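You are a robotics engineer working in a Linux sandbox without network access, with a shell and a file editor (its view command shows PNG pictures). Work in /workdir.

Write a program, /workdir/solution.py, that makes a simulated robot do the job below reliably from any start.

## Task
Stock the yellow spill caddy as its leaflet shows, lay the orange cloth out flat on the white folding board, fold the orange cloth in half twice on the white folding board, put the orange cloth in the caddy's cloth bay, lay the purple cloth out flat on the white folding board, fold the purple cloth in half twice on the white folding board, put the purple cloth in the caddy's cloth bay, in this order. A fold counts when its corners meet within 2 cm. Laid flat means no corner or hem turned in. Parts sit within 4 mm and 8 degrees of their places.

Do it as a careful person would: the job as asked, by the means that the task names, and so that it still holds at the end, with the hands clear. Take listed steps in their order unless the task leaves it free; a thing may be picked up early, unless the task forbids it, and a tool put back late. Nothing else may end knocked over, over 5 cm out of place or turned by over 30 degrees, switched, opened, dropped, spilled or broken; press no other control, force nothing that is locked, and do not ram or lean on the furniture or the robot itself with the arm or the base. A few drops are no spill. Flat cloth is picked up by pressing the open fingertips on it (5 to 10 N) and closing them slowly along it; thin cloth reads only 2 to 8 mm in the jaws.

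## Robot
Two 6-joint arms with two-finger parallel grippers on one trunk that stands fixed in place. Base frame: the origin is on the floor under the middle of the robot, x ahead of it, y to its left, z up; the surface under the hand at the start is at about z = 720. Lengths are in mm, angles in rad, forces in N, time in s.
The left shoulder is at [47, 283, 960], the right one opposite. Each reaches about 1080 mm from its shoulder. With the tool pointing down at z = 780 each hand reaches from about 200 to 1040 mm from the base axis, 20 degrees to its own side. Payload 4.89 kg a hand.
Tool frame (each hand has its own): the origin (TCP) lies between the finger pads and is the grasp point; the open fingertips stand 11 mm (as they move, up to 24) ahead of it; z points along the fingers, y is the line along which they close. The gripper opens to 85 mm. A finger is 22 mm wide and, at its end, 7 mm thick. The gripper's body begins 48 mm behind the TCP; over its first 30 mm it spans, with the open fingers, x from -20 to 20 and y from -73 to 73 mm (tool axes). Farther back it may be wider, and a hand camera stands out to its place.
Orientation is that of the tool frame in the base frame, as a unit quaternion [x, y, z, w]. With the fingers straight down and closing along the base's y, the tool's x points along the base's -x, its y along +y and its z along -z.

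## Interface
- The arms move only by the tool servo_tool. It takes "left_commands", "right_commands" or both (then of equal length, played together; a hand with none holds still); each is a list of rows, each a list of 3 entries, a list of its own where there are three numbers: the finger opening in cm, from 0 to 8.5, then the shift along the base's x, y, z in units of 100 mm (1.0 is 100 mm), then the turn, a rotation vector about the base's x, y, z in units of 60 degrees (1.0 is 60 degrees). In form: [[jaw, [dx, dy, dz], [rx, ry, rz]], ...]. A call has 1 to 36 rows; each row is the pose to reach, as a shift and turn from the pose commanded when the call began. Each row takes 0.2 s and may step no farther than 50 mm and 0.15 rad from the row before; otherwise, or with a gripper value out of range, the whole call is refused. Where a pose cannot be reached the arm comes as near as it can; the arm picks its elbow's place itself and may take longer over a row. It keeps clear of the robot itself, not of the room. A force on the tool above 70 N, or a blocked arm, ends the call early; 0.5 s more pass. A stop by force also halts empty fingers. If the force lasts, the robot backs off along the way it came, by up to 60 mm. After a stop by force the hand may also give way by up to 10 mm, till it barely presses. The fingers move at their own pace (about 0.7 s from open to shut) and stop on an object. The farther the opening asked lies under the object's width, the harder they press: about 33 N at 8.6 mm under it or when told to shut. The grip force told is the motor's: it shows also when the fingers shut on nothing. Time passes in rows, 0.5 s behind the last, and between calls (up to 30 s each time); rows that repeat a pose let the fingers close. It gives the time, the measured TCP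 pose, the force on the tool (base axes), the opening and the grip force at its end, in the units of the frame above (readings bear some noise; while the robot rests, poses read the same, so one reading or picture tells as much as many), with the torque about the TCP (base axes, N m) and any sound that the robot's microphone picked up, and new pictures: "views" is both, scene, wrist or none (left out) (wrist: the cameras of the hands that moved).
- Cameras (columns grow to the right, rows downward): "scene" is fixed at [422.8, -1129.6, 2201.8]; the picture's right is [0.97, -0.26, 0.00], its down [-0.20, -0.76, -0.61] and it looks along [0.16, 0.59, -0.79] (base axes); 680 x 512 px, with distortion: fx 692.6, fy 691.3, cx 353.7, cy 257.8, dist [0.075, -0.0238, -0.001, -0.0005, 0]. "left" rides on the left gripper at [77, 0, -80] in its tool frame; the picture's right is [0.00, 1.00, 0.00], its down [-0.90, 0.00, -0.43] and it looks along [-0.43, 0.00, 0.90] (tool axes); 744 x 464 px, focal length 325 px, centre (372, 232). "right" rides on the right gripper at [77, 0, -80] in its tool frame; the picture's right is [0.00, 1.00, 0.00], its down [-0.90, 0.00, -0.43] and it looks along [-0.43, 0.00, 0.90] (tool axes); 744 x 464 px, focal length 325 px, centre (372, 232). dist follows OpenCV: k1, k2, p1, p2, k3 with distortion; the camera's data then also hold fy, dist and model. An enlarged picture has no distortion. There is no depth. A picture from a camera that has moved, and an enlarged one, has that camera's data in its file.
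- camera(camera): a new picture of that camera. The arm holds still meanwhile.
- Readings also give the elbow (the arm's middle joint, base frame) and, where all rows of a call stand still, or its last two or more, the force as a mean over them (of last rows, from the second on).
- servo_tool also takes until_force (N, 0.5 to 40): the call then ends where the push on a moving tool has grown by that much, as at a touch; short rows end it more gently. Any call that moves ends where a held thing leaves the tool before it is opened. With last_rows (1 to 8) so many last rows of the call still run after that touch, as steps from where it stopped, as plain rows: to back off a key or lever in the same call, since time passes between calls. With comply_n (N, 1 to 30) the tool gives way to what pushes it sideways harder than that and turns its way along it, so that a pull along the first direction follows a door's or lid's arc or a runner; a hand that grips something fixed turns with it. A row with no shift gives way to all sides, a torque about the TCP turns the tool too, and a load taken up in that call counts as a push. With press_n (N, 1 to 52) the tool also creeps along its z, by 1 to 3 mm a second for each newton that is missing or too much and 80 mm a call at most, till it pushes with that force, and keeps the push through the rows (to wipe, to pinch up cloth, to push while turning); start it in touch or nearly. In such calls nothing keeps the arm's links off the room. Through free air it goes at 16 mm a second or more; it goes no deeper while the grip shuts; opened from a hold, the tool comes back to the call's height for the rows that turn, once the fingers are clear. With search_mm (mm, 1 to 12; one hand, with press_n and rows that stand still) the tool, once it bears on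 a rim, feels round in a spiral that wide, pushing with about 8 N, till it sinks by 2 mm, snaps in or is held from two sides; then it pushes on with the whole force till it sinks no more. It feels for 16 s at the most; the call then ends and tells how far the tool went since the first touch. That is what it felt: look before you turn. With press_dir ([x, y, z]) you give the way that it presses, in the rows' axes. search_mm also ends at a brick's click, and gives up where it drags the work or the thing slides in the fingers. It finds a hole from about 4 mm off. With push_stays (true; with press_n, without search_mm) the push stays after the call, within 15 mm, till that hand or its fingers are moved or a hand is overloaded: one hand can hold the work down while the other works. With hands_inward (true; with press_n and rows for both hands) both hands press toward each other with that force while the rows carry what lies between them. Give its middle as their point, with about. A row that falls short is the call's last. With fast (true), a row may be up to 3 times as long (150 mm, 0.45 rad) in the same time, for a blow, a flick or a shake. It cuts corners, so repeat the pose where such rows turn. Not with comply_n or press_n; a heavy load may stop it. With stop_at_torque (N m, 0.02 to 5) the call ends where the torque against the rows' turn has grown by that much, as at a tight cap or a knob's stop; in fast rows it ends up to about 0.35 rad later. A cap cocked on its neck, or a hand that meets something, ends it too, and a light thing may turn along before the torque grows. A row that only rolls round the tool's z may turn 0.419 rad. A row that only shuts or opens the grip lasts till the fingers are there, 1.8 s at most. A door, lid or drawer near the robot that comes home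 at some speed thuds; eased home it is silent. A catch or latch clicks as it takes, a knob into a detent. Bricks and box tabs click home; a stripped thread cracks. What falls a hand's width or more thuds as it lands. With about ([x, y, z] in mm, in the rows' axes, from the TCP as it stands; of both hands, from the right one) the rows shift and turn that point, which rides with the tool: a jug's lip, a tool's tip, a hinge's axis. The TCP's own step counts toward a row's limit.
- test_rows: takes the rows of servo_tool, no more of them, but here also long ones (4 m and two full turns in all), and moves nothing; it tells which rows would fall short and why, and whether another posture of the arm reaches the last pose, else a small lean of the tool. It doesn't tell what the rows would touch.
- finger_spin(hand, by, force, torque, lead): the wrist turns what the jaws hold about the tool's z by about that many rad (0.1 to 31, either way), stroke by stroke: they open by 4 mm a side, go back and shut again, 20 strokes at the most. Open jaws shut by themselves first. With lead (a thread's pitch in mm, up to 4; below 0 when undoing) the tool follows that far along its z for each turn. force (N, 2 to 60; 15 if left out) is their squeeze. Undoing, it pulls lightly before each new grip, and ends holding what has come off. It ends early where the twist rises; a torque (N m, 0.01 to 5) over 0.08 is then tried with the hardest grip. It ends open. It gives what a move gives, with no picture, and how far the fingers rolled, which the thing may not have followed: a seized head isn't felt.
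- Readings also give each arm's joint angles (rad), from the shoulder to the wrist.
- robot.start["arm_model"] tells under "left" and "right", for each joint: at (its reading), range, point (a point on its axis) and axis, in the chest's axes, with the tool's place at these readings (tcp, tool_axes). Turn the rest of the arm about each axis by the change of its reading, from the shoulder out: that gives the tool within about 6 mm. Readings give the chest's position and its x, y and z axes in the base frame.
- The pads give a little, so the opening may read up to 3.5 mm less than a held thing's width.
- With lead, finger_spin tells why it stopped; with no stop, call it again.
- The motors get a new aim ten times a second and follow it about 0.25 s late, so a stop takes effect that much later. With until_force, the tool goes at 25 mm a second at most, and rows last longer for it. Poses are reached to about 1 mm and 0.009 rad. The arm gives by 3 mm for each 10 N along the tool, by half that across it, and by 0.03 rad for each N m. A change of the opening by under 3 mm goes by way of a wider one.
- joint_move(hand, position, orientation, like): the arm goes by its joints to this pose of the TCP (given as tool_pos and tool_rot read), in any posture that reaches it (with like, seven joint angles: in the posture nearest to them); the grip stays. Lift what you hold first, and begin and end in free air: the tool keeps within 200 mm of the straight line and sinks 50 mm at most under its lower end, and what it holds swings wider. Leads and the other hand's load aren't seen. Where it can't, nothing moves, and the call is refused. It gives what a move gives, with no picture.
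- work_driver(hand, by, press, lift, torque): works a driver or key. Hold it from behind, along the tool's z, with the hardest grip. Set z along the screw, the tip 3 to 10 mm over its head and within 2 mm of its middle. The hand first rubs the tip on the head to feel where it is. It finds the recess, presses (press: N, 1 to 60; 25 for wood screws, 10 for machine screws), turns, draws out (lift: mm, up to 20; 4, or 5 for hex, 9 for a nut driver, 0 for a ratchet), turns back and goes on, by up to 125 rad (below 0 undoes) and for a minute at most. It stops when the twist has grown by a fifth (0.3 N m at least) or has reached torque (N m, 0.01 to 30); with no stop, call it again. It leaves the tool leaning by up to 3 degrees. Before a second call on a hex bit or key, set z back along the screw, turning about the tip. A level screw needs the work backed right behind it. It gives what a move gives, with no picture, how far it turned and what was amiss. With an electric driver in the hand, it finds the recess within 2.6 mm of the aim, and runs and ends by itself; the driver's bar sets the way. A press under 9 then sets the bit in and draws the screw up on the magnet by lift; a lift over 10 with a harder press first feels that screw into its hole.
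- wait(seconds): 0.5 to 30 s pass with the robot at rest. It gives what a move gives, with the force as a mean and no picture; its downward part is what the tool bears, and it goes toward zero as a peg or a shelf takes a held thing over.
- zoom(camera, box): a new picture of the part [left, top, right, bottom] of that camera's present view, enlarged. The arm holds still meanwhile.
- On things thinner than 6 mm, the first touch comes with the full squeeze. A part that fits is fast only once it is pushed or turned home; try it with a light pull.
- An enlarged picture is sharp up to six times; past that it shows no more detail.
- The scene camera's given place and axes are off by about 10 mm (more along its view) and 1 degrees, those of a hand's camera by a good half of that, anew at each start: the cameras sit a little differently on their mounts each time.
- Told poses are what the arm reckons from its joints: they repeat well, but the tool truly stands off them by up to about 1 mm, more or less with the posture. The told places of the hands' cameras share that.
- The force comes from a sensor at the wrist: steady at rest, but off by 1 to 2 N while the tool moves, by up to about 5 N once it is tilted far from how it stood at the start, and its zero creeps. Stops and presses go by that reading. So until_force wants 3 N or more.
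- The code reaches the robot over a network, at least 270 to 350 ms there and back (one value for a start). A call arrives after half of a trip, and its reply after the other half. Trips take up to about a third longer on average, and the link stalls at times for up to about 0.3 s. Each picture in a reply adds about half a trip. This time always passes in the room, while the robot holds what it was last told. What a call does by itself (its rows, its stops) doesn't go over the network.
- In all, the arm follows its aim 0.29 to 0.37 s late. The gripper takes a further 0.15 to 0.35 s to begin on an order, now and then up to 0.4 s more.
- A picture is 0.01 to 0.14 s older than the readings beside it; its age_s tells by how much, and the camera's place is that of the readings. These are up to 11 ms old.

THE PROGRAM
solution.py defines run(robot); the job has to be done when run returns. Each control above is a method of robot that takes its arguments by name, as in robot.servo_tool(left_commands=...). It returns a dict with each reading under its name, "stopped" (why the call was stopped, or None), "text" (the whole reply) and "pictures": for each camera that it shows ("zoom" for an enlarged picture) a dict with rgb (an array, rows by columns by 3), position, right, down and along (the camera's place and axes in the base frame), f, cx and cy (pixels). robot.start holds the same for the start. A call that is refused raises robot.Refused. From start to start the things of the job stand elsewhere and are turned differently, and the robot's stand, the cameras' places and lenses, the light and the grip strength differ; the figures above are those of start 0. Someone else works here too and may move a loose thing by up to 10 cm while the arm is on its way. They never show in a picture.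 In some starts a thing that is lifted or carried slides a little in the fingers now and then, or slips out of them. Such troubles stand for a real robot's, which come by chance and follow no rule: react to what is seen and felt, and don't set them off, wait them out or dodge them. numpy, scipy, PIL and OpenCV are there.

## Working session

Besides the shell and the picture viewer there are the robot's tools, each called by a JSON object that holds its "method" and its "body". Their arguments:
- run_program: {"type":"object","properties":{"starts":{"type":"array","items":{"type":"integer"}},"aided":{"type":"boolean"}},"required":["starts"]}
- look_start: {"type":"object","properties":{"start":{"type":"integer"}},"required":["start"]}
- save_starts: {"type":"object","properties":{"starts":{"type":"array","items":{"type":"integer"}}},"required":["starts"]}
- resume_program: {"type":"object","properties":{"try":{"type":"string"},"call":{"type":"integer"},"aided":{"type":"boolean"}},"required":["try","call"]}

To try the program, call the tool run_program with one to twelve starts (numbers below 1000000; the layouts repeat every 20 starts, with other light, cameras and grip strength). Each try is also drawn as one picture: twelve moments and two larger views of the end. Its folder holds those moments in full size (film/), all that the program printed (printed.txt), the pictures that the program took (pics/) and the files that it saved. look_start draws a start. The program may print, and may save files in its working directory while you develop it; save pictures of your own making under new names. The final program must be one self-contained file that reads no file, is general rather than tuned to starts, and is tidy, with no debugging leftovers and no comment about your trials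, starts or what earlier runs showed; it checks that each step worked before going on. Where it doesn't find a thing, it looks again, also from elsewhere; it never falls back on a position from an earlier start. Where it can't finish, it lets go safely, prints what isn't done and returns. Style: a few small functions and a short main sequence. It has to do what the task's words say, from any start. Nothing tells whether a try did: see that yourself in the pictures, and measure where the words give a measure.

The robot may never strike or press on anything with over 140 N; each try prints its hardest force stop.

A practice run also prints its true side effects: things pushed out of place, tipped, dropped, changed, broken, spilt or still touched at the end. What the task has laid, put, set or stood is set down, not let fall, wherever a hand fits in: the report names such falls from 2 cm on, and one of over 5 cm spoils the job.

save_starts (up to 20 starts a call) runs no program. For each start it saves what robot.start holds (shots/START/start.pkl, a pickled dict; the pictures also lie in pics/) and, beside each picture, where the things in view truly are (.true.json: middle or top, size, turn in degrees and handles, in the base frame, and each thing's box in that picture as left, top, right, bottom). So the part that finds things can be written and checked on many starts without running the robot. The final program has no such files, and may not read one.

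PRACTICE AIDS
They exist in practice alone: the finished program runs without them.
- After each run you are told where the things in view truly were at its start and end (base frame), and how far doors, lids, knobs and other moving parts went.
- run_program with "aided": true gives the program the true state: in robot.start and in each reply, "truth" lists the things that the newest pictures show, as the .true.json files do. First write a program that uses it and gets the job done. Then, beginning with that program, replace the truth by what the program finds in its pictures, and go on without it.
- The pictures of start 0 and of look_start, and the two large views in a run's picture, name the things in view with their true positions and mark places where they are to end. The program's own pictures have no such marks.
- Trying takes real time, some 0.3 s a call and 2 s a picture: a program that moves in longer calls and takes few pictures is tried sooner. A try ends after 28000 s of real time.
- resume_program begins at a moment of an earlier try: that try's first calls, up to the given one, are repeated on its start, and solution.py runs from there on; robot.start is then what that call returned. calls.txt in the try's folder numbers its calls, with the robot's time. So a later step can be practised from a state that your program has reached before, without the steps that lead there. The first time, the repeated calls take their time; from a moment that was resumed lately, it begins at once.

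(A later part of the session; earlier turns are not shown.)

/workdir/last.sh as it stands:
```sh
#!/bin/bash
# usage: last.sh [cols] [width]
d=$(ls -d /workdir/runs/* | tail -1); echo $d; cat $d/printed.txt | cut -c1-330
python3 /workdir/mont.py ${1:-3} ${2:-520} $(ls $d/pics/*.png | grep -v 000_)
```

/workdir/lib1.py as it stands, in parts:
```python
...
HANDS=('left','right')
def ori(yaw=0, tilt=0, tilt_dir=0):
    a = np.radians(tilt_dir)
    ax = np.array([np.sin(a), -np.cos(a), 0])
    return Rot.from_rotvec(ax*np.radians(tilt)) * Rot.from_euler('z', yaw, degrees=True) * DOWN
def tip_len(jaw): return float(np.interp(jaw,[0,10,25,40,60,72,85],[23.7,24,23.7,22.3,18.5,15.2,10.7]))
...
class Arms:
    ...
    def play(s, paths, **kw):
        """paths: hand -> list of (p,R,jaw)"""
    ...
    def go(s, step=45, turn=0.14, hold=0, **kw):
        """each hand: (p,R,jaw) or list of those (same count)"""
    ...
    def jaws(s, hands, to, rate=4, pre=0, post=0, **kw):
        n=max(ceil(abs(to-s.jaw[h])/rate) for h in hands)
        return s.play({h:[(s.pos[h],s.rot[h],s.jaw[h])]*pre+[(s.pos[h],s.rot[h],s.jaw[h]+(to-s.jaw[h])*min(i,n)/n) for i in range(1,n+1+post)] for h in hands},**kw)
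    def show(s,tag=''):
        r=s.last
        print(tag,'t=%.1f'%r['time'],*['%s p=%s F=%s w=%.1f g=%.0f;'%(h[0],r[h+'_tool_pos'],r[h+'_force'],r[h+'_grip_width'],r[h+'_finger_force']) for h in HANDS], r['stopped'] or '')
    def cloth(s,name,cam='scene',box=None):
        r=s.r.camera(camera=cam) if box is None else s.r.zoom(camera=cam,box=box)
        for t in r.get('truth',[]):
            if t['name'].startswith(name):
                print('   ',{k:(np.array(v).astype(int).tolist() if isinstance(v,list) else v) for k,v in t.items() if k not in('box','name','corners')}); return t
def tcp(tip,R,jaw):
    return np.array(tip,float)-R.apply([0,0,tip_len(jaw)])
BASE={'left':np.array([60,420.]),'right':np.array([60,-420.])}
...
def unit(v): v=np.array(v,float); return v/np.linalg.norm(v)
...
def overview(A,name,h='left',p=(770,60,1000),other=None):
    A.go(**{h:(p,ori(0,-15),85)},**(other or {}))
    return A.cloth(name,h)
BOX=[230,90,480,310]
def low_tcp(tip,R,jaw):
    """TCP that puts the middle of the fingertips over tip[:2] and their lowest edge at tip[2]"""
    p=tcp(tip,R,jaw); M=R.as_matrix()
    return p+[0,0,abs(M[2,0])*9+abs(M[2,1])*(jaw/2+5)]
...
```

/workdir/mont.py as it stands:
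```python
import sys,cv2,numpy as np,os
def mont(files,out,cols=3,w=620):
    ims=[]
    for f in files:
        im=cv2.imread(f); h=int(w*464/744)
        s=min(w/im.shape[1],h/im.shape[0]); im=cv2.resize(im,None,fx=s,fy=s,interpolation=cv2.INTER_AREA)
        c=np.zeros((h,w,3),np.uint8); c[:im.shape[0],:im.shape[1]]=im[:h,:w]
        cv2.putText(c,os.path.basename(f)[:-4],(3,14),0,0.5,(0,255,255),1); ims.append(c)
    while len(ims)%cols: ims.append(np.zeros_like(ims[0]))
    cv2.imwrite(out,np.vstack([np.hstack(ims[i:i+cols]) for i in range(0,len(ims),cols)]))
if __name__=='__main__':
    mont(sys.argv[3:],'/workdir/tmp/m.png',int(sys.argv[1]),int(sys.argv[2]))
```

{"method": "resume_program", "body": {"try": "runs/014_start0", "call": 35, "aided": true}}

```text
start 0: the program ran to its end; ended at 135 s after 12 calls; force stops 0; side effects: none; picture: runs/015_start0/film.png
truly, at the start (base frame, mm): spill caddy middle [798.0, -406.0, 735.0], turned -102.0 degrees; granule shaker middle [936.0, -196.0, 772.0], turned -97.0 degrees; degreaser bottle middle [741.0, -199.0, 767.0], turned -84.0 degrees; glove tube middle [620.0, -204.0, 762.0], turned -105.0 degrees; waste bag tube middle [879.0, -211.0, 762.0], turned -90.0 degrees; test strip tube middle [834.0, -180.0, 755.0], turned -93.0 degrees; bag tie tube middle [692.0, -209.0, 757.0], turned -108.0 degrees; orange cloth middle [704.0, 321.0, 736.0], its own corners [[745.0, 402.0, 721.0], [621.0, 398.0, 721.0], [648.0, 230.0, 724.0], [787.0, 245.0, 747.0]], 34% lying open; white folding board top [785.0, 30.0, 723.0], turned -90.0 degrees; caddy's cloth bay top [805.0, -376.0, 724.0], turned -102.0 degrees; purple cloth middle [919.0, 318.0, 733.0], its own corners [[958.0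, 425.0, 732.0], [866.0, 414.0, 721.0], [864.0, 229.0, 721.0], [1009.0, 255.0, 721.0]], 34% lying open
truly, at the end (base frame, mm): spill caddy middle [798.0, -406.0, 735.0], turned -102.0 degrees; granule shaker middle [936.0, -196.0, 772.0], turned -97.0 degrees; degreaser bottle middle [741.0, -199.0, 767.0], turned -84.0 degrees; glove tube middle [620.0, -204.0, 762.0], turned -105.0 degrees; waste bag tube middle [879.0, -211.0, 762.0], turned -90.0 degrees; test strip tube middle [834.0, -180.0, 755.0], turned -93.0 degrees; bag tie tube middle [692.0, -209.0, 757.0], turned -108.0 degrees; orange cloth middle [790.0, -13.0, 733.0], its own corners [[730.0, 77.0, 727.0], [729.0, 51.0, 725.0], [717.0, 37.0, 724.0], [749.0, 56.0, 724.0]], 26% lying open; white folding board top [785.0, 30.0, 723.0], turned -90.0 degrees; caddy's cloth bay top [805.0, -376.0, 724.0], turned -102.0 degrees; purple cloth middle [919.0, 318.0, 733.0], its own corners [[958.0, 425.0, 732.0], [866.0, 414.0, 721.0], [864.0, 229.0, 721.0], [1009.0, 255.0, 721.0]], 34% lying open; spill kit leaflet middle [1116.0, -14.0, 853.0], turned -81.0 degrees
press t=113.5 l p=[795.7, 23.7, 745.3] F=[-1.4, 0.3, 7.7] w=50.5 g=1; r p=[650.3, -350.4, 1000.0] F=[-0.1, -0.4, -0.1] w=84.8 g=0; 
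pinch t=118.0 l p=[795.3, 22.8, 748.9] F=[0.9, -1.4, 7.2] w=8.9 g=31; r p=[650.3, -350.4, 999.9] F=[0.0, -0.7, 0.0] w=84.8 g=0; 
up t=119.4 l p=[795.2, 23.9, 760.1] F=[0.0, -0.2, -0.3] w=8.1 g=28; r p=[650.5, -350.4, 999.8] F=[-0.2, -0.8, 0.0] w=84.8 g=0; 
    {'centre': [792, 26, 827], 'top_z': 902.0, 'own_corners': [[737, 59, 742], [740, 59, 774], [749, -9, 760], [742, 26, 752]], 'lies_open': 0.12}
laid t=128.0 l p=[795.4, -60.8, 757.0] F=[0.1, -0.1, 1.5] w=3.2 g=12; r p=[650.5, -350.5, 999.8] F=[-0.3, -0.1, 0.2] w=84.8 g=0; 
open t=130.0 l p=[795.3, -60.9, 756.8] F=[-0.3, -0.2, -0.3] w=30.0 g=0; r p=[650.4, -350.2, 999.9] F=[-0.2, 0.0, -0.1] w=84.8 g=0; 
    {'centre': [790, -13, 733], 'top_z': 757.0, 'own_corners': [[730, 77, 727], [729, 51, 725], [717, 37, 724], [749, 56, 724]], 'lies_open': 0.26}
80.8111960887909
```

```bash
cd /workdir; ./last.sh 3 600 | head -1
```

```text
/workdir/runs/015_start0
```

View /workdir/tmp/m.png

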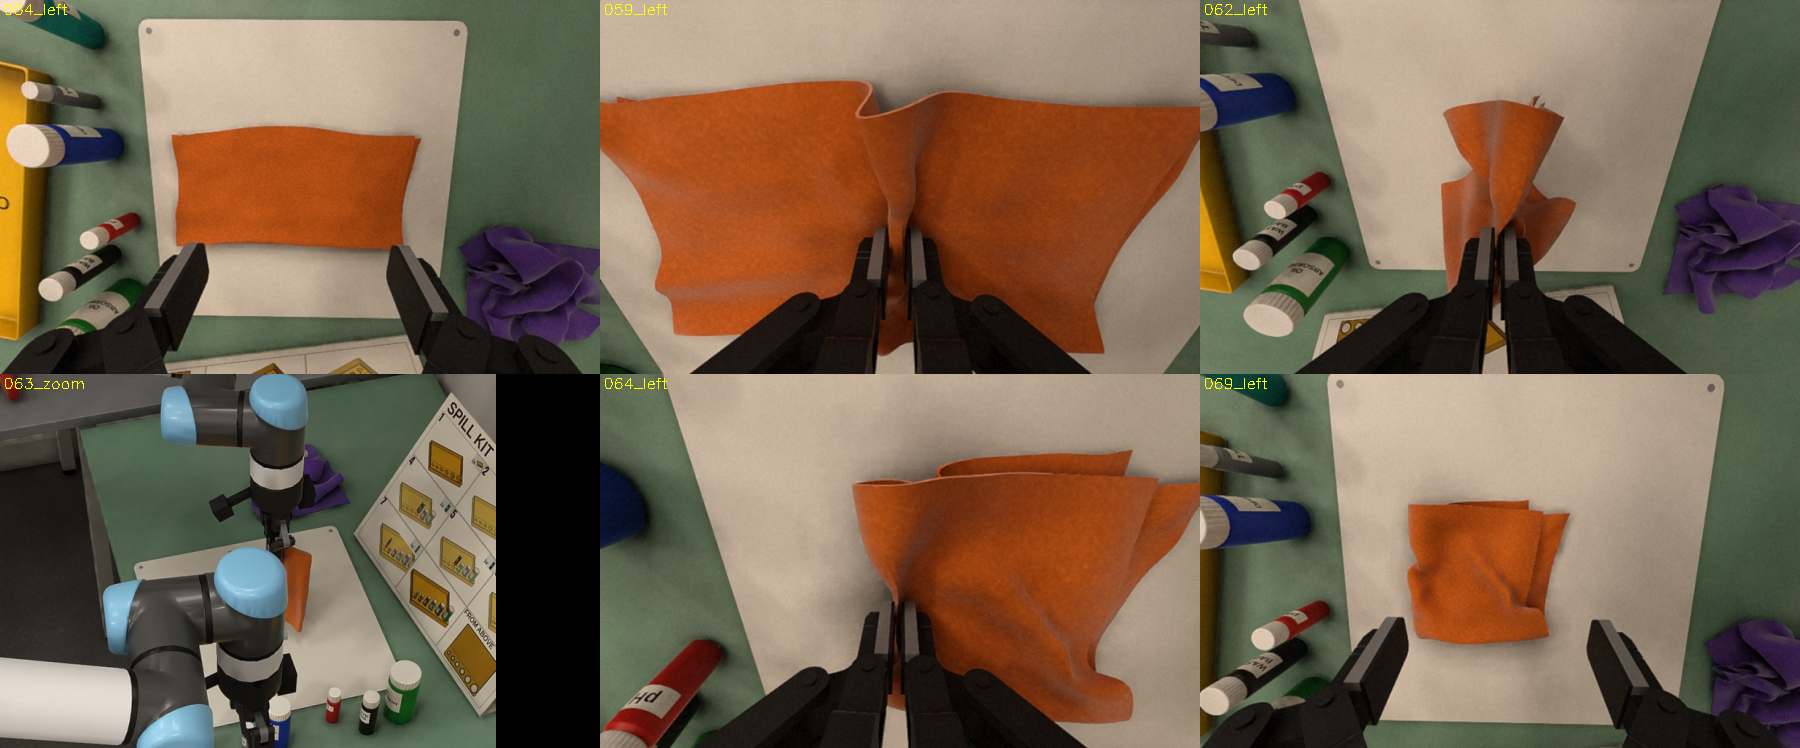

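```bash
cd /workdir; cat >> lib1.py <<'EOF'
def pinch5(A, spots, jaw=40, force=7, z=724, n=3, views=None, again=True):
    V={'views':views} if views else {}
    A.go(**{h:[(low_tcp([*g,780],R,jaw),R,jaw),(low_tcp([*g,z+1],R,jaw),R,jaw)] for h,(g,R) in spots.items()},step=35)
    A.jaws(list(spots),jaw,pre=2,press_n=force); A.show('press')
    dz=tip_len(0)-tip_len(jaw)
    A.play({h:[(A.pos[h]+[0,0,tip_len(jaw*(1-i/n))-tip_len(jaw)],A.rot[h],jaw*(1-i/n)) for i in range(1,n+1)] for h in spots},**V); A.show('pinch')
    weak=[h for h in spots if A.last[h+'_finger_force']<25]
    if again and weak:
        A.play({h:[(A.pos[h],A.rot[h],A.last[h+'_grip_width']+2),(A.pos[h],A.rot[h],0)] for h in weak}); A.show('again')
    A.go(**{h:(A.pos[h]+[0,0,15],None,None) for h in spots}); A.show('up')
def spread(t):
    c=np.array(t['own_corners']); D=np.linalg.norm(c[:,None]-c[None],axis=2); print('    pair dists',np.round(D[np.triu_indices(4,1)]))
EOF
cat lib1.py > solution.py; cat >> solution.py <<'EOF'
def run(robot):
    A = Arms(robot)
    t0=time.time()
    FL,NL,NR,FR=np.array([[899, 169], [628, 159], [631, -120], [906, -102]],float)
    g={'left':(FL+FR)/2+[-16,0],'right':(NR+NL)/2+[8,0]}
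    R={'left':ori(2),'right':ori(2)}
    A.go(left=([*g['left'],900],R['left'],40)); A.go(right=([*g['right'],880],R['right'],40))
    pinch5(A,{h:(g[h],R[h]) for h in HANDS})
    def both(pts,**kw): return A.go(**{h:[([g[h][0],g[h][1]+y,747+z],None,None) for y,z in pts] for h in HANDS},**kw)
    both([(0,150),(-65,150),(-45,110),(5,50),(55,18),(85,7)],step=18,views='wrist'); A.show('laid')
    A.go(**{h:(A.pos[h]+[0,0,1],None,30) for h in HANDS},hold=3); A.show('open')
    A.go(**{h:(A.pos[h]+[0,10,60],None,None) for h in HANDS},step=25)
    A.go(right=([600,-250,950],ori(90),50))
    t=overview(A,'orange',p=(790,50,930)); spread(t)
    for tilt in (0,8,15):
        P={h:low_tcp([770,40+s*55,800],ori(-90*s,tilt,-90*s),50) for h,s in (('left',1),('right',-1))}
        cmd={}
        for h,s in (('left',1),('right',-1)):
            cmd[h+'_commands']=[[5,((P[h]-A.pos[h])/100).tolist(),((ori(-90*s,tilt,-90*s)*A.rot[h].inv()).as_rotvec()/np.radians(60)).tolist()]]
        print(tilt,robot.test_rows(**cmd)['text'])
    print(time.time()-t0)
EOF
```

```text
(no output)
```

{"method": "resume_program", "body": {"try": "runs/008_start0", "call": 23, "aided": true}}

```text
start 0: the program ran to its end; ended at 109 s after 16 calls; force stops 0; side effects: none; picture: runs/016_start0/film.png
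truly, at the start (base frame, mm): spill caddy middle [798.0, -406.0, 735.0], turned -102.0 degrees; granule shaker middle [936.0, -196.0, 772.0], turned -97.0 degrees; degreaser bottle middle [741.0, -199.0, 767.0], turned -84.0 degrees; glove tube middle [620.0, -204.0, 762.0], turned -105.0 degrees; waste bag tube middle [879.0, -211.0, 762.0], turned -90.0 degrees; test strip tube middle [834.0, -180.0, 755.0], turned -93.0 degrees; bag tie tube middle [692.0, -209.0, 757.0], turned -108.0 degrees; orange cloth middle [704.0, 321.0, 736.0], its own corners [[745.0, 402.0, 721.0], [621.0, 398.0, 721.0], [648.0, 230.0, 724.0], [787.0, 245.0, 747.0]], 34% lying open; white folding board top [785.0, 30.0, 723.0], turned -90.0 degrees; caddy's cloth bay top [805.0, -376.0, 724.0], turned -102.0 degrees; purple cloth middle [919.0, 318.0, 733.0], its own corners [[958.0, 425.0, 732.0], [866.0, 414.0, 721.0], [864.0, 229.0, 721.0], [1009.0, 255.0, 721.0]], 34% lying open
truly, at the end (base frame, mm): spill caddy middle [798.0, -406.0, 735.0], turned -102.0 degrees; granule shaker middle [936.0, -196.0, 772.0], turned -97.0 degrees; degreaser bottle middle [741.0, -199.0, 767.0], turned -84.0 degrees; glove tube middle [620.0, -204.0, 762.0], turned -105.0 degrees; waste bag tube middle [879.0, -211.0, 762.0], turned -90.0 degrees; test strip tube middle [834.0, -180.0, 755.0], turned -93.0 degrees; bag tie tube middle [692.0, -209.0, 757.0], turned -108.0 degrees; orange cloth middle [773.0, 48.0, 735.0], its own corners [[911.0, 16.0, 727.0], [638.0, 28.0, 724.0], [639.0, 14.0, 728.0], [900.0, 19.0, 733.0]], 28% lying open; white folding board top [785.0, 30.0, 723.0], turned -90.0 degrees; caddy's cloth bay top [805.0, -376.0, 724.0], turned -102.0 degrees; purple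 cloth middle [919.0, 318.0, 733.0], its own corners [[958.0, 425.0, 732.0], [866.0, 414.0, 721.0], [864.0, 229.0, 721.0], [1009.0, 255.0, 721.0]], 34% lying open; spill kit leaflet middle [1116.0, -14.0, 853.0], turned -81.0 degrees
  ! ['left hand out of reach, approached as far as the arm can: row 4 (row 4: joint 3 at its end (1 is at the shoulder); short by 20.0 mm and 0.035 rad)']
press t=84.5 l p=[886.9, 33.3, 746.5] F=[0.2, -0.2, 8.1] w=40.8 g=1; r p=[638.0, 20.2, 747.2] F=[-0.8, -1.0, 7.0] w=40.0 g=1; 
pinch t=92.0 l p=[886.9, 32.6, 748.1] F=[-0.2, -1.0, 8.8] w=3.5 g=5; r p=[638.2, 20.5, 748.6] F=[0.7, -1.0, 7.2] w=2.7 g=6; 
again t=94.2 l p=[887.0, 32.5, 748.3] F=[0.3, 0.0, 2.1] w=2.4 g=33; r p=[638.3, 20.5, 748.8] F=[-0.1, 0.2, 2.3] w=2.4 g=33; 
up t=95.4 l p=[886.0, 33.4, 757.6] F=[0.2, -0.2, -0.1] w=2.4 g=33; r p=[637.4, 19.8, 760.1] F=[0.1, -0.3, -0.6] w=2.4 g=33; 
  ! ['left hand out of reach, approached as far as the arm can: row 8 (row 8: joint 3 at its end (1 is at the shoulder); short by 9.0 mm and 0.0 rad)']
laid t=98.0 l p=[884.8, 34.2, 888.0] F=[0.1, -0.4, -0.7] w=2.4 g=33; r p=[637.3, 19.9, 897.1] F=[-0.2, -0.2, -0.7] w=2.4 g=33; 
open t=100.2 l p=[884.9, 34.3, 889.2] F=[0.1, -0.1, -0.4] w=30.5 g=0; r p=[637.3, 19.6, 897.9] F=[-0.1, -0.4, -0.1] w=30.5 g=0; 
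  ! ['left hand out of reach, approached as far as the arm can: row 2 (row 2: joint 3 at its end (1 is at the shoulder); short by 21.0 mm and 0.0 rad)']
    {'centre': [773, 48, 735], 'top_z': 768.0, 'own_corners': [[911, 16, 727], [638, 28, 724], [639, 14, 728], [900, 19, 733]], 'lies_open': 0.28}
    pair dists [273. 272.  13.  15. 262. 261.]
0 every row is in reach
8 every row is in reach
15 every row is in reach
71.60222887992859
```

```bash
cd /workdir; ./last.sh 2 600 | head -1; tail -5 runs/016*/calls.txt
```

```text
/workdir/runs/016_start0
35 107.1 s servo_tool
36 107.4 s camera
37 107.9 s test_rows
38 108.3 s test_rows
39 108.7 s test_rows
```

View /workdir/tmp/m.png

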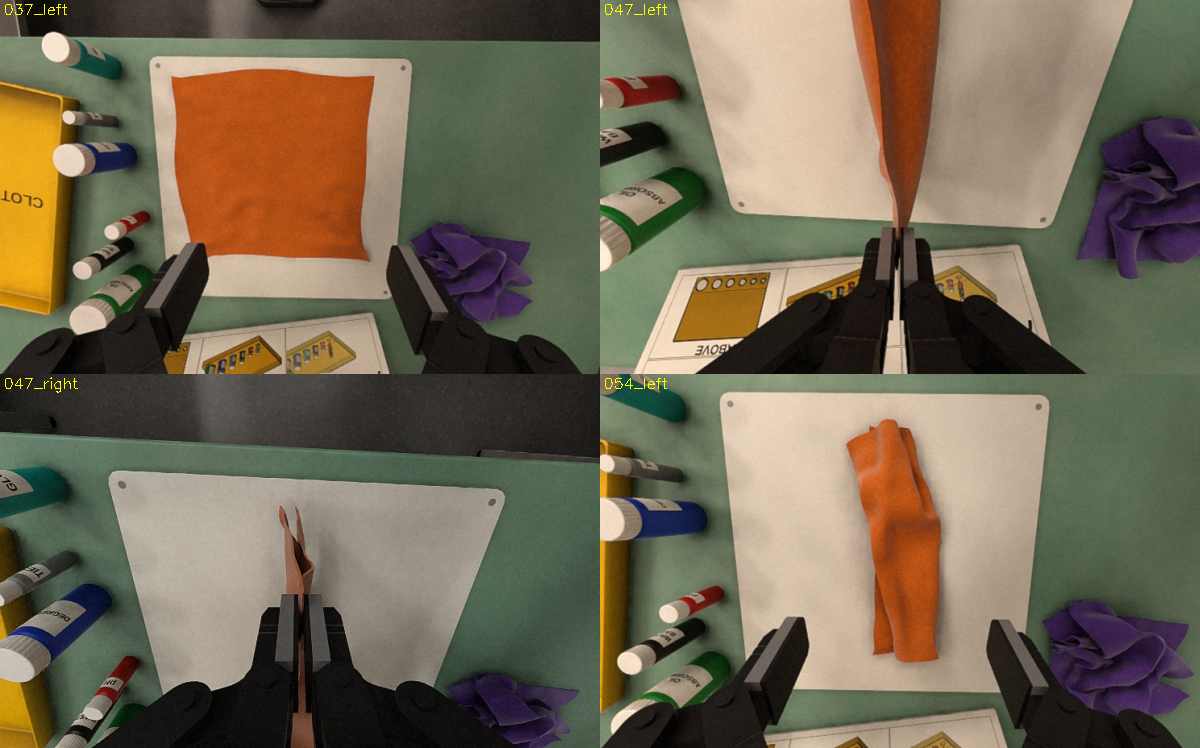

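```bash
cd /workdir; cat >> lib1.py <<'EOF'
def stretch(h,p,R):
    z=R.apply([0,0,1]); W=np.array(p)-242*z; v=W[:2]-BASE[h]; s=1 if h=='right' else -1
    a=np.arctan2(v[1],v[0])-s*np.arcsin(134/np.linalg.norm(v))
    r=np.array([np.cos(a),np.sin(a),0]); n=np.array([-r[1],r[0],0])
    a2=unit(np.cross(z,n)); a2*=np.sign(a2@r)
    w=W-100*a2
    return np.hypot((w[:2]-BASE[h])@r[:2],w[2]-960)
def lean(h,tips,yaw,direction,least=0):
    for t in range(least,50,2):
        R=ori(yaw,t,direction)
        if all(stretch(h,tcp(p,R,0),R)<805 for p in tips): return R,t
    raise Exception('no reach')
EOF
cat lib1.py > solution.py; cat >> solution.py <<'EOF'
def run(robot):
    A = Arms(robot)
    t0=time.time()
    FL,NL,NR,FR=np.array([[899, 169], [628, 159], [631, -120], [906, -102]],float)
    g={'left':(FL+FR)/2+[-16,0],'right':(NR+NL)/2+[8,0]}
    prof=[(0,150),(-45,150),(-25,110),(25,50),(75,18),(105,7)]
    RL,t=lean('left',[[g['left'][0],g['left'][1]+y,724+z] for y,z in prof],2,2); print(t)
    R={'left':RL,'right':ori(2)}
    A.go(left=([*g['left'],860],R['left'],40)); A.go(right=([*g['right'],880],R['right'],40))
    pinch5(A,{h:(g[h],R[h]) for h in HANDS})
    def both(pts,**kw): return A.go(**{h:[(low_tcp([g[h][0],g[h][1]+y,723+z],R[h],0),None,None) for y,z in pts] for h in HANDS},**kw)
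    both(prof,step=18,views='wrist'); A.show('laid')
    A.go(**{h:(A.pos[h]+[0,0,1],None,30) for h in HANDS},hold=3); A.show('open')
    A.go(**{h:(A.pos[h]+[0,10,60],None,None) for h in HANDS},step=25)
    A.go(right=([600,-250,950],ori(90),50))
    t=overview(A,'orange',p=(790,50,930)); spread(t)
    print(time.time()-t0)
EOF
```

```text
(no output)
```

{"method": "resume_program", "body": {"try": "runs/008_start0", "call": 23, "aided": true}}

```text
start 0: the program ran to its end; ended at 112 s after 13 calls; force stops 0; side effects: none; picture: runs/017_start0/film.png
truly, at the start (base frame, mm): spill caddy middle [798.0, -406.0, 735.0], turned -102.0 degrees; granule shaker middle [936.0, -196.0, 772.0], turned -97.0 degrees; degreaser bottle middle [741.0, -199.0, 767.0], turned -84.0 degrees; glove tube middle [620.0, -204.0, 762.0], turned -105.0 degrees; waste bag tube middle [879.0, -211.0, 762.0], turned -90.0 degrees; test strip tube middle [834.0, -180.0, 755.0], turned -93.0 degrees; bag tie tube middle [692.0, -209.0, 757.0], turned -108.0 degrees; orange cloth middle [704.0, 321.0, 736.0], its own corners [[745.0, 402.0, 721.0], [621.0, 398.0, 721.0], [648.0, 230.0, 724.0], [787.0, 245.0, 747.0]], 34% lying open; white folding board top [785.0, 30.0, 723.0], turned -90.0 degrees; caddy's cloth bay top [805.0, -376.0, 724.0], turned -102.0 degrees; purple cloth middle [919.0, 318.0, 733.0], its own corners [[958.0, 425.0, 732.0], [866.0, 414.0, 721.0], [864.0, 229.0, 721.0], [1009.0, 255.0, 721.0]], 34% lying open
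truly, at the end (base frame, mm): spill caddy middle [798.0, -406.0, 735.0], turned -102.0 degrees; granule shaker middle [936.0, -196.0, 772.0], turned -97.0 degrees; degreaser bottle middle [741.0, -199.0, 767.0], turned -84.0 degrees; glove tube middle [620.0, -204.0, 762.0], turned -105.0 degrees; waste bag tube middle [879.0, -211.0, 762.0], turned -90.0 degrees; test strip tube middle [834.0, -180.0, 755.0], turned -93.0 degrees; bag tie tube middle [692.0, -209.0, 757.0], turned -108.0 degrees; orange cloth middle [762.0, 74.0, 726.0], its own corners [[917.0, 33.0, 729.0], [640.0, 2.0, 724.0], [623.0, -1.0, 726.0], [900.0, 5.0, 724.0]], 56% lying open; white folding board top [785.0, 30.0, 723.0], turned -90.0 degrees; caddy's cloth bay top [805.0, -376.0, 724.0], turned -102.0 degrees; purple cloth middle [919.0, 318.0, 733.0], its own corners [[958.0, 425.0, 732.0], [866.0, 414.0, 721.0], [864.0, 229.0, 721.0], [1009.0, 255.0, 721.0]], 34% lying open; spill kit leaflet middle [1116.0, -14.0, 853.0], turned -81.0 degrees
10
press t=84.3 l p=[883.7, 31.8, 747.7] F=[-2.0, 0.2, 7.2] w=40.8 g=1; r p=[637.4, 20.5, 747.0] F=[-0.8, -0.7, 6.6] w=40.0 g=0; 
pinch t=91.9 l p=[883.7, 32.5, 749.5] F=[-0.7, 0.8, 7.4] w=3.2 g=5; r p=[637.9, 20.8, 748.7] F=[-0.9, -0.1, 6.1] w=2.4 g=33; 
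again t=94.2 l p=[883.5, 32.5, 749.7] F=[-0.5, 0.1, 2.3] w=2.4 g=33; r p=[637.9, 20.8, 748.7] F=[-1.0, -0.5, 6.6] w=2.4 g=32; 
up t=95.5 l p=[883.4, 32.5, 759.5] F=[-0.5, -0.3, 0.3] w=2.4 g=33; r p=[637.9, 20.5, 760.2] F=[-0.2, -0.1, -0.4] w=2.4 g=33; 
laid t=101.5 l p=[882.1, 138.9, 754.8] F=[0.0, -0.6, 1.1] w=2.4 g=33; r p=[637.3, 124.4, 754.3] F=[-0.5, -1.3, 1.3] w=2.4 g=33; 
open t=103.7 l p=[882.1, 138.4, 755.9] F=[-0.2, -0.1, 0.5] w=30.5 g=0; r p=[637.2, 124.2, 754.6] F=[0.2, -0.9, 0.1] w=30.5 g=0; 
    {'centre': [762, 74, 726], 'top_z': 738.0, 'own_corners': [[917, 33, 729], [640, 2, 724], [623, -1, 726], [900, 5, 724]], 'lies_open': 0.56}
    pair dists [279. 296.  33.  17. 260. 277.]
79.55468893051147
```

```bash
cd /workdir; ./last.sh 2 600 | head -1; tail -1 runs/017*/calls.txt
```

```text
/workdir/runs/017_start0
36 111.3 s camera
```

View /workdir/tmp/m.png

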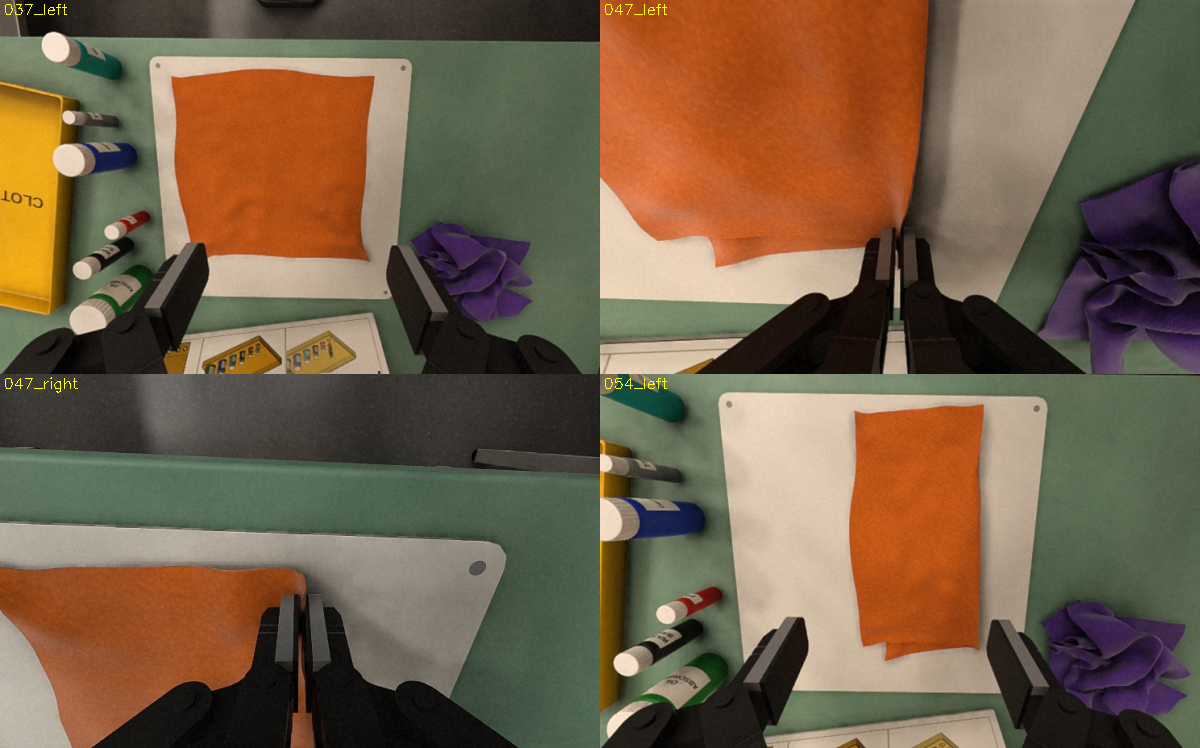

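```bash
cd /workdir; cat lib1.py > solution.py; cat >> solution.py <<'EOF'
def run(robot):
    A = Arms(robot)
    t0=time.time()
    FL,NL,NR,FR=np.array([[899, 169], [628, 159], [631, -120], [906, -102]],float)
    k=16
    g={'left':NL+[k,-k],'right':NR+[k,k]}
    R={'left':ori(-45),'right':ori(45)}; S={'left':1,'right':-1}
    A.go(**{h:([*g[h],860],R[h],34) for h in HANDS})
    pinch5(A,{h:(g[h],R[h]) for h in HANDS},jaw=34,n=2)
    w=np.linalg.norm(g['left']-g['right'])/2+1
    def both(pts,**kw): return A.go(**{h:[([x,30+S[h]*w,747+z],None,None) for x,z in pts] for h in HANDS},**kw)
    both([(680,100),(740,290),(620,290)],step=30,hold=3); A.show('hang'); A.cloth('orange',box=BOX)
    both([(640,255),(720,185),(800,130),(780,100),(740,65)],step=18,views='wrist'); A.show('half')
    t=A.cloth('orange','left'); c=np.array(t['own_corners'])[:,:2]
    mid=(c[0]+c[3])/2; e=unit(c[0]-c[3]); n=np.array([e[1],-e[0]])
    T={h:mid+S[h]*(w-1)*e+n*k for h in HANDS}; print(T)
    A.go(**{h:[([*(T[h]+n*8),747+20],None,None),([*T[h],747+7],None,None)] for h in HANDS},step=15,views='wrist'); A.show('laid')
    A.go(**{h:(A.pos[h]+[0,0,1],None,34) for h in HANDS},hold=3,views='wrist'); A.show('open')
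    A.go(**{h:(A.pos[h]+[0,0,60],None,None) for h in HANDS},step=25)
    t=overview(A,'orange',p=(740,30,930),other={'right':([650,-350,1000],ori(0),85)}); spread(t)
    print(time.time()-t0)
EOF
```

```text
(no output)
```

{"method": "resume_program", "body": {"try": "runs/008_start0", "call": 23, "aided": true}}

```text
start 0: the program ran to its end; ended at 114 s after 15 calls; force stops 0; side effects: none; picture: runs/018_start0/film.png
truly, at the start (base frame, mm): spill caddy middle [798.0, -406.0, 735.0], turned -102.0 degrees; granule shaker middle [936.0, -196.0, 772.0], turned -97.0 degrees; degreaser bottle middle [741.0, -199.0, 767.0], turned -84.0 degrees; glove tube middle [620.0, -204.0, 762.0], turned -105.0 degrees; waste bag tube middle [879.0, -211.0, 762.0], turned -90.0 degrees; test strip tube middle [834.0, -180.0, 755.0], turned -93.0 degrees; bag tie tube middle [692.0, -209.0, 757.0], turned -108.0 degrees; orange cloth middle [704.0, 321.0, 736.0], its own corners [[745.0, 402.0, 721.0], [621.0, 398.0, 721.0], [648.0, 230.0, 724.0], [787.0, 245.0, 747.0]], 34% lying open; white folding board top [785.0, 30.0, 723.0], turned -90.0 degrees; caddy's cloth bay top [805.0, -376.0, 724.0], turned -102.0 degrees; purple cloth middle [919.0, 318.0, 733.0], its own corners [[958.0, 425.0, 732.0], [866.0, 414.0, 721.0], [864.0, 229.0, 721.0], [1009.0, 255.0, 721.0]], 34% lying open
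truly, at the end (base frame, mm): spill caddy middle [798.0, -406.0, 735.0], turned -102.0 degrees; granule shaker middle [936.0, -196.0, 772.0], turned -97.0 degrees; degreaser bottle middle [739.0, -238.0, 756.0], turned -81.0 degrees; glove tube middle [620.0, -204.0, 762.0], turned -105.0 degrees; waste bag tube middle [879.0, -211.0, 762.0], turned -90.0 degrees; test strip tube middle [834.0, -180.0, 755.0], turned -93.0 degrees; bag tie tube middle [692.0, -209.0, 757.0], turned -108.0 degrees; orange cloth middle [711.0, -62.0, 738.0], its own corners [[699.0, 25.0, 730.0], [633.0, -96.0, 725.0], [711.0, -171.0, 721.0], [694.0, -98.0, 724.0]], 30% lying open; white folding board top [785.0, 30.0, 723.0], turned -90.0 degrees; caddy's cloth bay top [805.0, -376.0, 724.0], turned -102.0 degrees; purple cloth middle [919.0, 318.0, 733.0], its own corners [[958.0, 425.0, 732.0], [866.0, 414.0, 721.0], [864.0, 229.0, 721.0], [1009.0, 255.0, 721.0]], 34% lying open; spill kit leaflet middle [1116.0, -14.0, 853.0], turned -81.0 degrees
press t=82.0 l p=[644.0, 141.6, 747.1] F=[0.0, 0.4, 8.4] w=34.8 g=1; r p=[647.8, -103.7, 747.5] F=[-1.8, -1.0, 8.2] w=34.8 g=1; 
pinch t=88.2 l p=[644.1, 140.9, 748.2] F=[0.3, -2.4, 7.7] w=0.0 g=26; r p=[647.6, -102.8, 748.6] F=[-0.5, 2.7, 8.4] w=3.2 g=4; 
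again t=90.6 l p=[644.2, 141.0, 748.2] F=[-0.1, -2.0, 7.9] w=0.0 g=26; r p=[647.4, -102.5, 748.7] F=[-0.1, 0.4, 2.5] w=1.9 g=33; 
up t=91.9 l p=[643.2, 141.7, 759.0] F=[0.0, -0.7, -0.4] w=0.0 g=26; r p=[647.0, -103.6, 759.1] F=[-0.4, -0.4, -0.1] w=1.9 g=33; 
hang t=96.5 l p=[620.2, 154.3, 1037.2] F=[0.1, -0.5, 0.1] w=0.0 g=27; r p=[620.3, -95.0, 1037.3] F=[0.7, -0.3, 0.1] w=1.9 g=33; 
    {'centre': [644, -71, 855], 'top_z': 1021.0, 'own_corners': [[705, 20, 724], [593, -53, 777], [604, -112, 1014], [606, -120, 792]], 'lies_open': 0.14}
half t=102.4 l p=[740.1, 154.6, 812.0] F=[-0.1, -0.2, 0.1] w=0.0 g=26; r p=[740.1, -94.6, 812.3] F=[0.0, -0.5, 0.2] w=1.9 g=33; 
    {'centre': [717, -44, 740], 'top_z': 796.0, 'own_corners': [[699, 24, 729], [641, -94, 728], [723, -111, 789], [708, -96, 724]], 'lies_open': 0.29}
{'left': array([710.21794909,  88.35983741]), 'right': array([ 728.69242883, -157.96655906])}
laid t=106.0 l p=[710.7, 88.8, 753.8] F=[0.3, -0.2, 0.3] w=0.0 g=27; r p=[728.5, -158.1, 754.3] F=[0.8, -0.3, 0.8] w=1.9 g=33; 
open t=108.2 l p=[710.6, 88.7, 755.1] F=[0.2, -0.3, 0.0] w=34.0 g=0; r p=[728.5, -158.1, 754.3] F=[0.6, -0.5, 0.4] w=34.0 g=0; 
    {'centre': [711, -62, 738], 'top_z': 773.0, 'own_corners': [[699, 25, 730], [633, -96, 725], [711, -171, 721], [694, -98, 724]], 'lies_open': 0.3}
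    pair dists [138. 197. 123. 108.  61.  75.]
115.48526692390442
```

```bash
cd /workdir; ./last.sh 4 480 | head -1; tail -1 runs/018*/calls.txt
```

```text
/workdir/runs/018_start0
38 113.8 s camera
```

View /workdir/tmp/m.png

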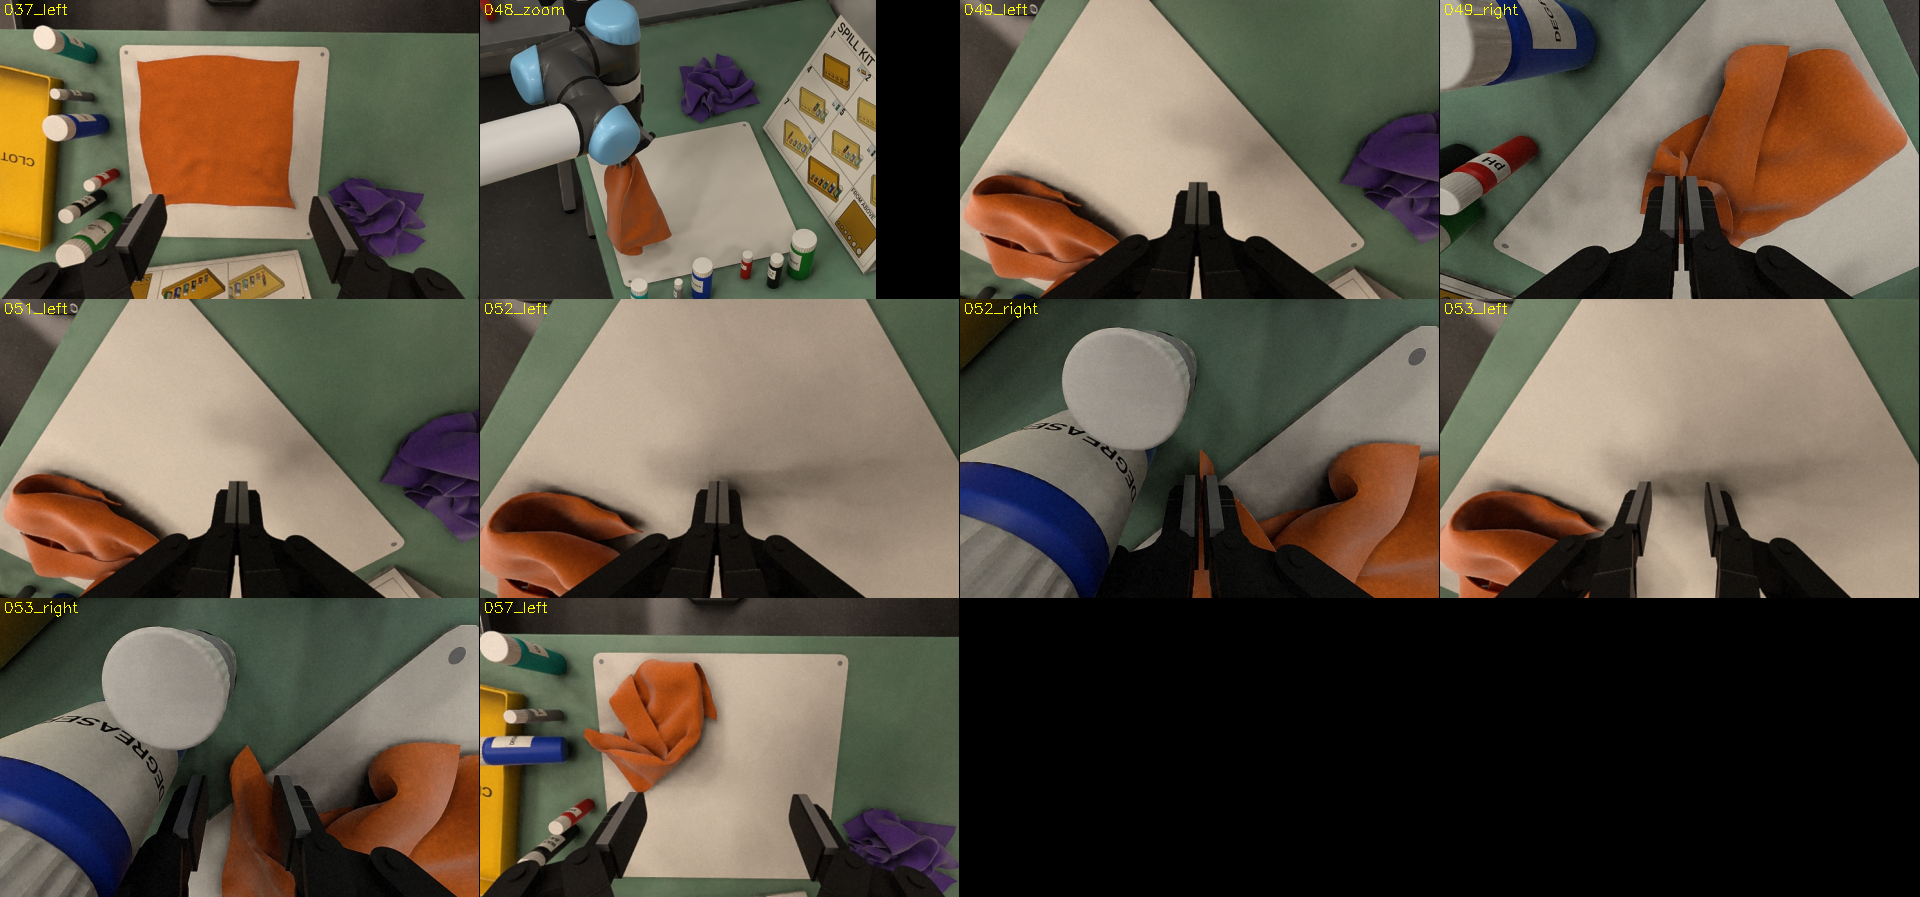

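```bash
cd /workdir; cat >> lib1.py <<'EOF'
def pinch6(A, spots, jaw=30, force=7, z=724, n=3, views=None, drift=0):
    V={'views':views} if views else {}
    A.go(**{h:[(low_tcp([*g,780],R,jaw),R,jaw),(low_tcp([*g,z+1],R,jaw),R,jaw)] for h,(g,R) in spots.items()},step=35)
    A.jaws(list(spots),jaw,pre=2,press_n=force,**V); A.show('press')
    mid=np.mean([g for g,R in spots.values()],axis=0)
    D={h:unit(mid-g)*drift if drift else np.zeros(2) for h,(g,R) in spots.items()}
    A.play({h:[(A.pos[h]+[*(D[h]*min(1,i/n)),tip_len(jaw*max(0,1-i/n))-tip_len(jaw)],A.rot[h],jaw*max(0,1-i/n)) for i in range(1,n+2)] for h in spots},**V); A.show('pinch')
    weak=[h for h in spots if A.last[h+'_finger_force']<25]
    if weak:
        A.play({h:[(A.pos[h],A.rot[h],A.last[h+'_grip_width']+2),(A.pos[h],A.rot[h],0)] for h in weak}); A.show('again')
    A.go(**{h:(A.pos[h]+[0,0,15],None,None) for h in spots}); A.show('up')
    assert all(A.last[h+'_grip_width']>0.5 for h in spots)
def taut(A,limit=0.9,most=12):
    for i in range(most):
        e=unit(A.pos['left']-A.pos['right'])
        f=(np.array(A.last['right_force'])-A.last['left_force'])@e/2
        print('   sep %.1f tension %.1f'%(np.linalg.norm(A.pos['left']-A.pos['right']),f))
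        if f>limit: break
        A.go(left=(A.pos['left']+e*2.5,None,None),right=(A.pos['right']-e*2.5,None,None),hold=2)
    return np.linalg.norm(A.pos['left']-A.pos['right'])/2
EOF
cat lib1.py > solution.py; cat >> solution.py <<'EOF'
def run(robot):
    A = Arms(robot)
    t0=time.time()
    FL,NL,NR,FR=np.array([[899, 169], [628, 159], [631, -120], [906, -102]],float)
    k=15
    g={'left':NL+[k,-k],'right':NR+[k,k]}
    R={'left':ori(-45),'right':ori(45)}; S={'left':1,'right':-1}
    A.go(**{h:([*g[h],860],R[h],30) for h in HANDS})
    pinch6(A,{h:(g[h],R[h]) for h in HANDS},jaw=30,n=3,drift=11,views='wrist')
    w=taut(A)-2
    def both(pts,**kw): return A.go(**{h:[([x,30+S[h]*w,747+z],None,None) for x,z in pts] for h in HANDS},**kw)
    both([(680,100),(740,290),(620,290)],step=30,hold=3); A.show('hang'); A.cloth('orange',box=BOX)
    both([(640,255),(720,185),(800,130),(780,100),(740,65)],step=18,views='wrist'); A.show('half')
    t=A.cloth('orange','left'); c=np.array(t['own_corners'])[:,:2]
    mid=(c[0]+c[3])/2; e=unit(c[0]-c[3]); n=np.array([e[1],-e[0]])
    T={h:mid+S[h]*w*e+n*k for h in HANDS}; print(T)
    A.go(**{h:[([*(T[h]+n*8),747+20],None,None),([*T[h],747+7],None,None)] for h in HANDS},step=15,views='wrist'); A.show('laid')
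    A.go(**{h:(A.pos[h]+[0,0,1],None,34) for h in HANDS},hold=3,views='wrist'); A.show('open')
    A.go(**{h:(A.pos[h]+[0,0,60],None,None) for h in HANDS},step=25)
    t=overview(A,'orange',p=(740,30,930),other={'right':([650,-350,1000],ori(0),85)}); spread(t)
    print(time.time()-t0)
EOF
```

```text
(no output)
```

{"method": "resume_program", "body": {"try": "runs/008_start0", "call": 23, "aided": true}}

```text
start 0: the program crashed; ended at 88 s after 6 calls; force stops 0; side effects: sk orange is still touched; picture: runs/019_start0/film.png
truly, at the start (base frame, mm): spill caddy middle [798.0, -406.0, 735.0], turned -102.0 degrees; granule shaker middle [936.0, -196.0, 772.0], turned -97.0 degrees; degreaser bottle middle [741.0, -199.0, 767.0], turned -84.0 degrees; glove tube middle [620.0, -204.0, 762.0], turned -105.0 degrees; waste bag tube middle [879.0, -211.0, 762.0], turned -90.0 degrees; test strip tube middle [834.0, -180.0, 755.0], turned -93.0 degrees; bag tie tube middle [692.0, -209.0, 757.0], turned -108.0 degrees; orange cloth middle [704.0, 321.0, 736.0], its own corners [[745.0, 402.0, 721.0], [621.0, 398.0, 721.0], [648.0, 230.0, 724.0], [787.0, 245.0, 747.0]], 34% lying open; white folding board top [785.0, 30.0, 723.0], turned -90.0 degrees; caddy's cloth bay top [805.0, -376.0, 724.0], turned -102.0 degrees; purple cloth middle [919.0, 318.0, 733.0], its own corners [[958.0, 425.0, 732.0], [866.0, 414.0, 721.0], [864.0, 229.0, 721.0], [1009.0, 255.0, 721.0]], 34% lying open
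truly, at the end (base frame, mm): spill caddy middle [798.0, -406.0, 735.0], turned -102.0 degrees; granule shaker middle [936.0, -196.0, 772.0], turned -97.0 degrees; degreaser bottle middle [741.0, -199.0, 767.0], turned -84.0 degrees; glove tube middle [620.0, -204.0, 762.0], turned -105.0 degrees; waste bag tube middle [879.0, -211.0, 762.0], turned -90.0 degrees; test strip tube middle [834.0, -180.0, 755.0], turned -93.0 degrees; bag tie tube middle [692.0, -209.0, 757.0], turned -108.0 degrees; orange cloth middle [759.0, 20.0, 726.0], its own corners [[895.0, 171.0, 724.0], [623.0, 154.0, 724.0], [629.0, -111.0, 743.0], [900.0, -106.0, 724.0]], 96% lying open; white folding board top [785.0, 30.0, 723.0], turned -90.0 degrees; caddy's cloth bay top [805.0, -376.0, 724.0], turned -102.0 degrees; purple cloth middle [919.0, 318.0, 733.0], its own corners [[958.0, 425.0, 732.0], [866.0, 414.0, 721.0], [864.0, 229.0, 721.0], [1009.0, 255.0, 721.0]], 34% lying open
press t=80.8 l p=[643.2, 143.7, 747.5] F=[-1.8, 0.6, 8.4] w=30.5 g=1; r p=[645.8, -104.8, 747.9] F=[-1.8, -1.2, 8.7] w=30.5 g=1; 
pinch t=83.6 l p=[643.4, 132.7, 748.4] F=[-0.3, -0.5, 7.0] w=0.3 g=2; r p=[646.9, -94.6, 748.7] F=[0.5, -1.8, 7.4] w=2.7 g=4; 
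again t=86.6 l p=[643.5, 132.8, 748.8] F=[-0.2, -0.1, 0.3] w=0.0 g=27; r p=[647.0, -94.6, 748.9] F=[0.1, -0.4, 2.3] w=1.9 g=33; 
up t=87.8 l p=[642.3, 133.2, 758.6] F=[0.0, 0.0, -0.4] w=0.0 g=27; r p=[645.5, -94.3, 759.6] F=[-0.3, -0.4, -1.0] w=1.9 g=33; 
Traceback (most recent call last):
  File "solution.py", line 159, in run
    pinch6(A,{h:(g[h],R[h]) for h in HANDS},jaw=30,n=3,drift=11,views='wrist')
    ~~~~~~^^^^^^^^^^^^^^^^^^^^^^^^^^^^^^^^^^^^^^^^^^^^^^^^^^^^^^^^^^^^^^^^^^^^
  File "solution.py", line 142, in pinch6
    assert all(A.last[h+'_grip_width']>0.5 for h in spots)
           ~~~^^^^^^^^^^^^^^^^^^^^^^^^^^^^^^^^^^^^^^^^^^^^
AssertionError
```

```bash
cd /workdir; ./last.sh 4 480 | head -1; tail -1 runs/019*/calls.txt
```

```text
/workdir/runs/019_start0
29 87.8 s servo_tool
```

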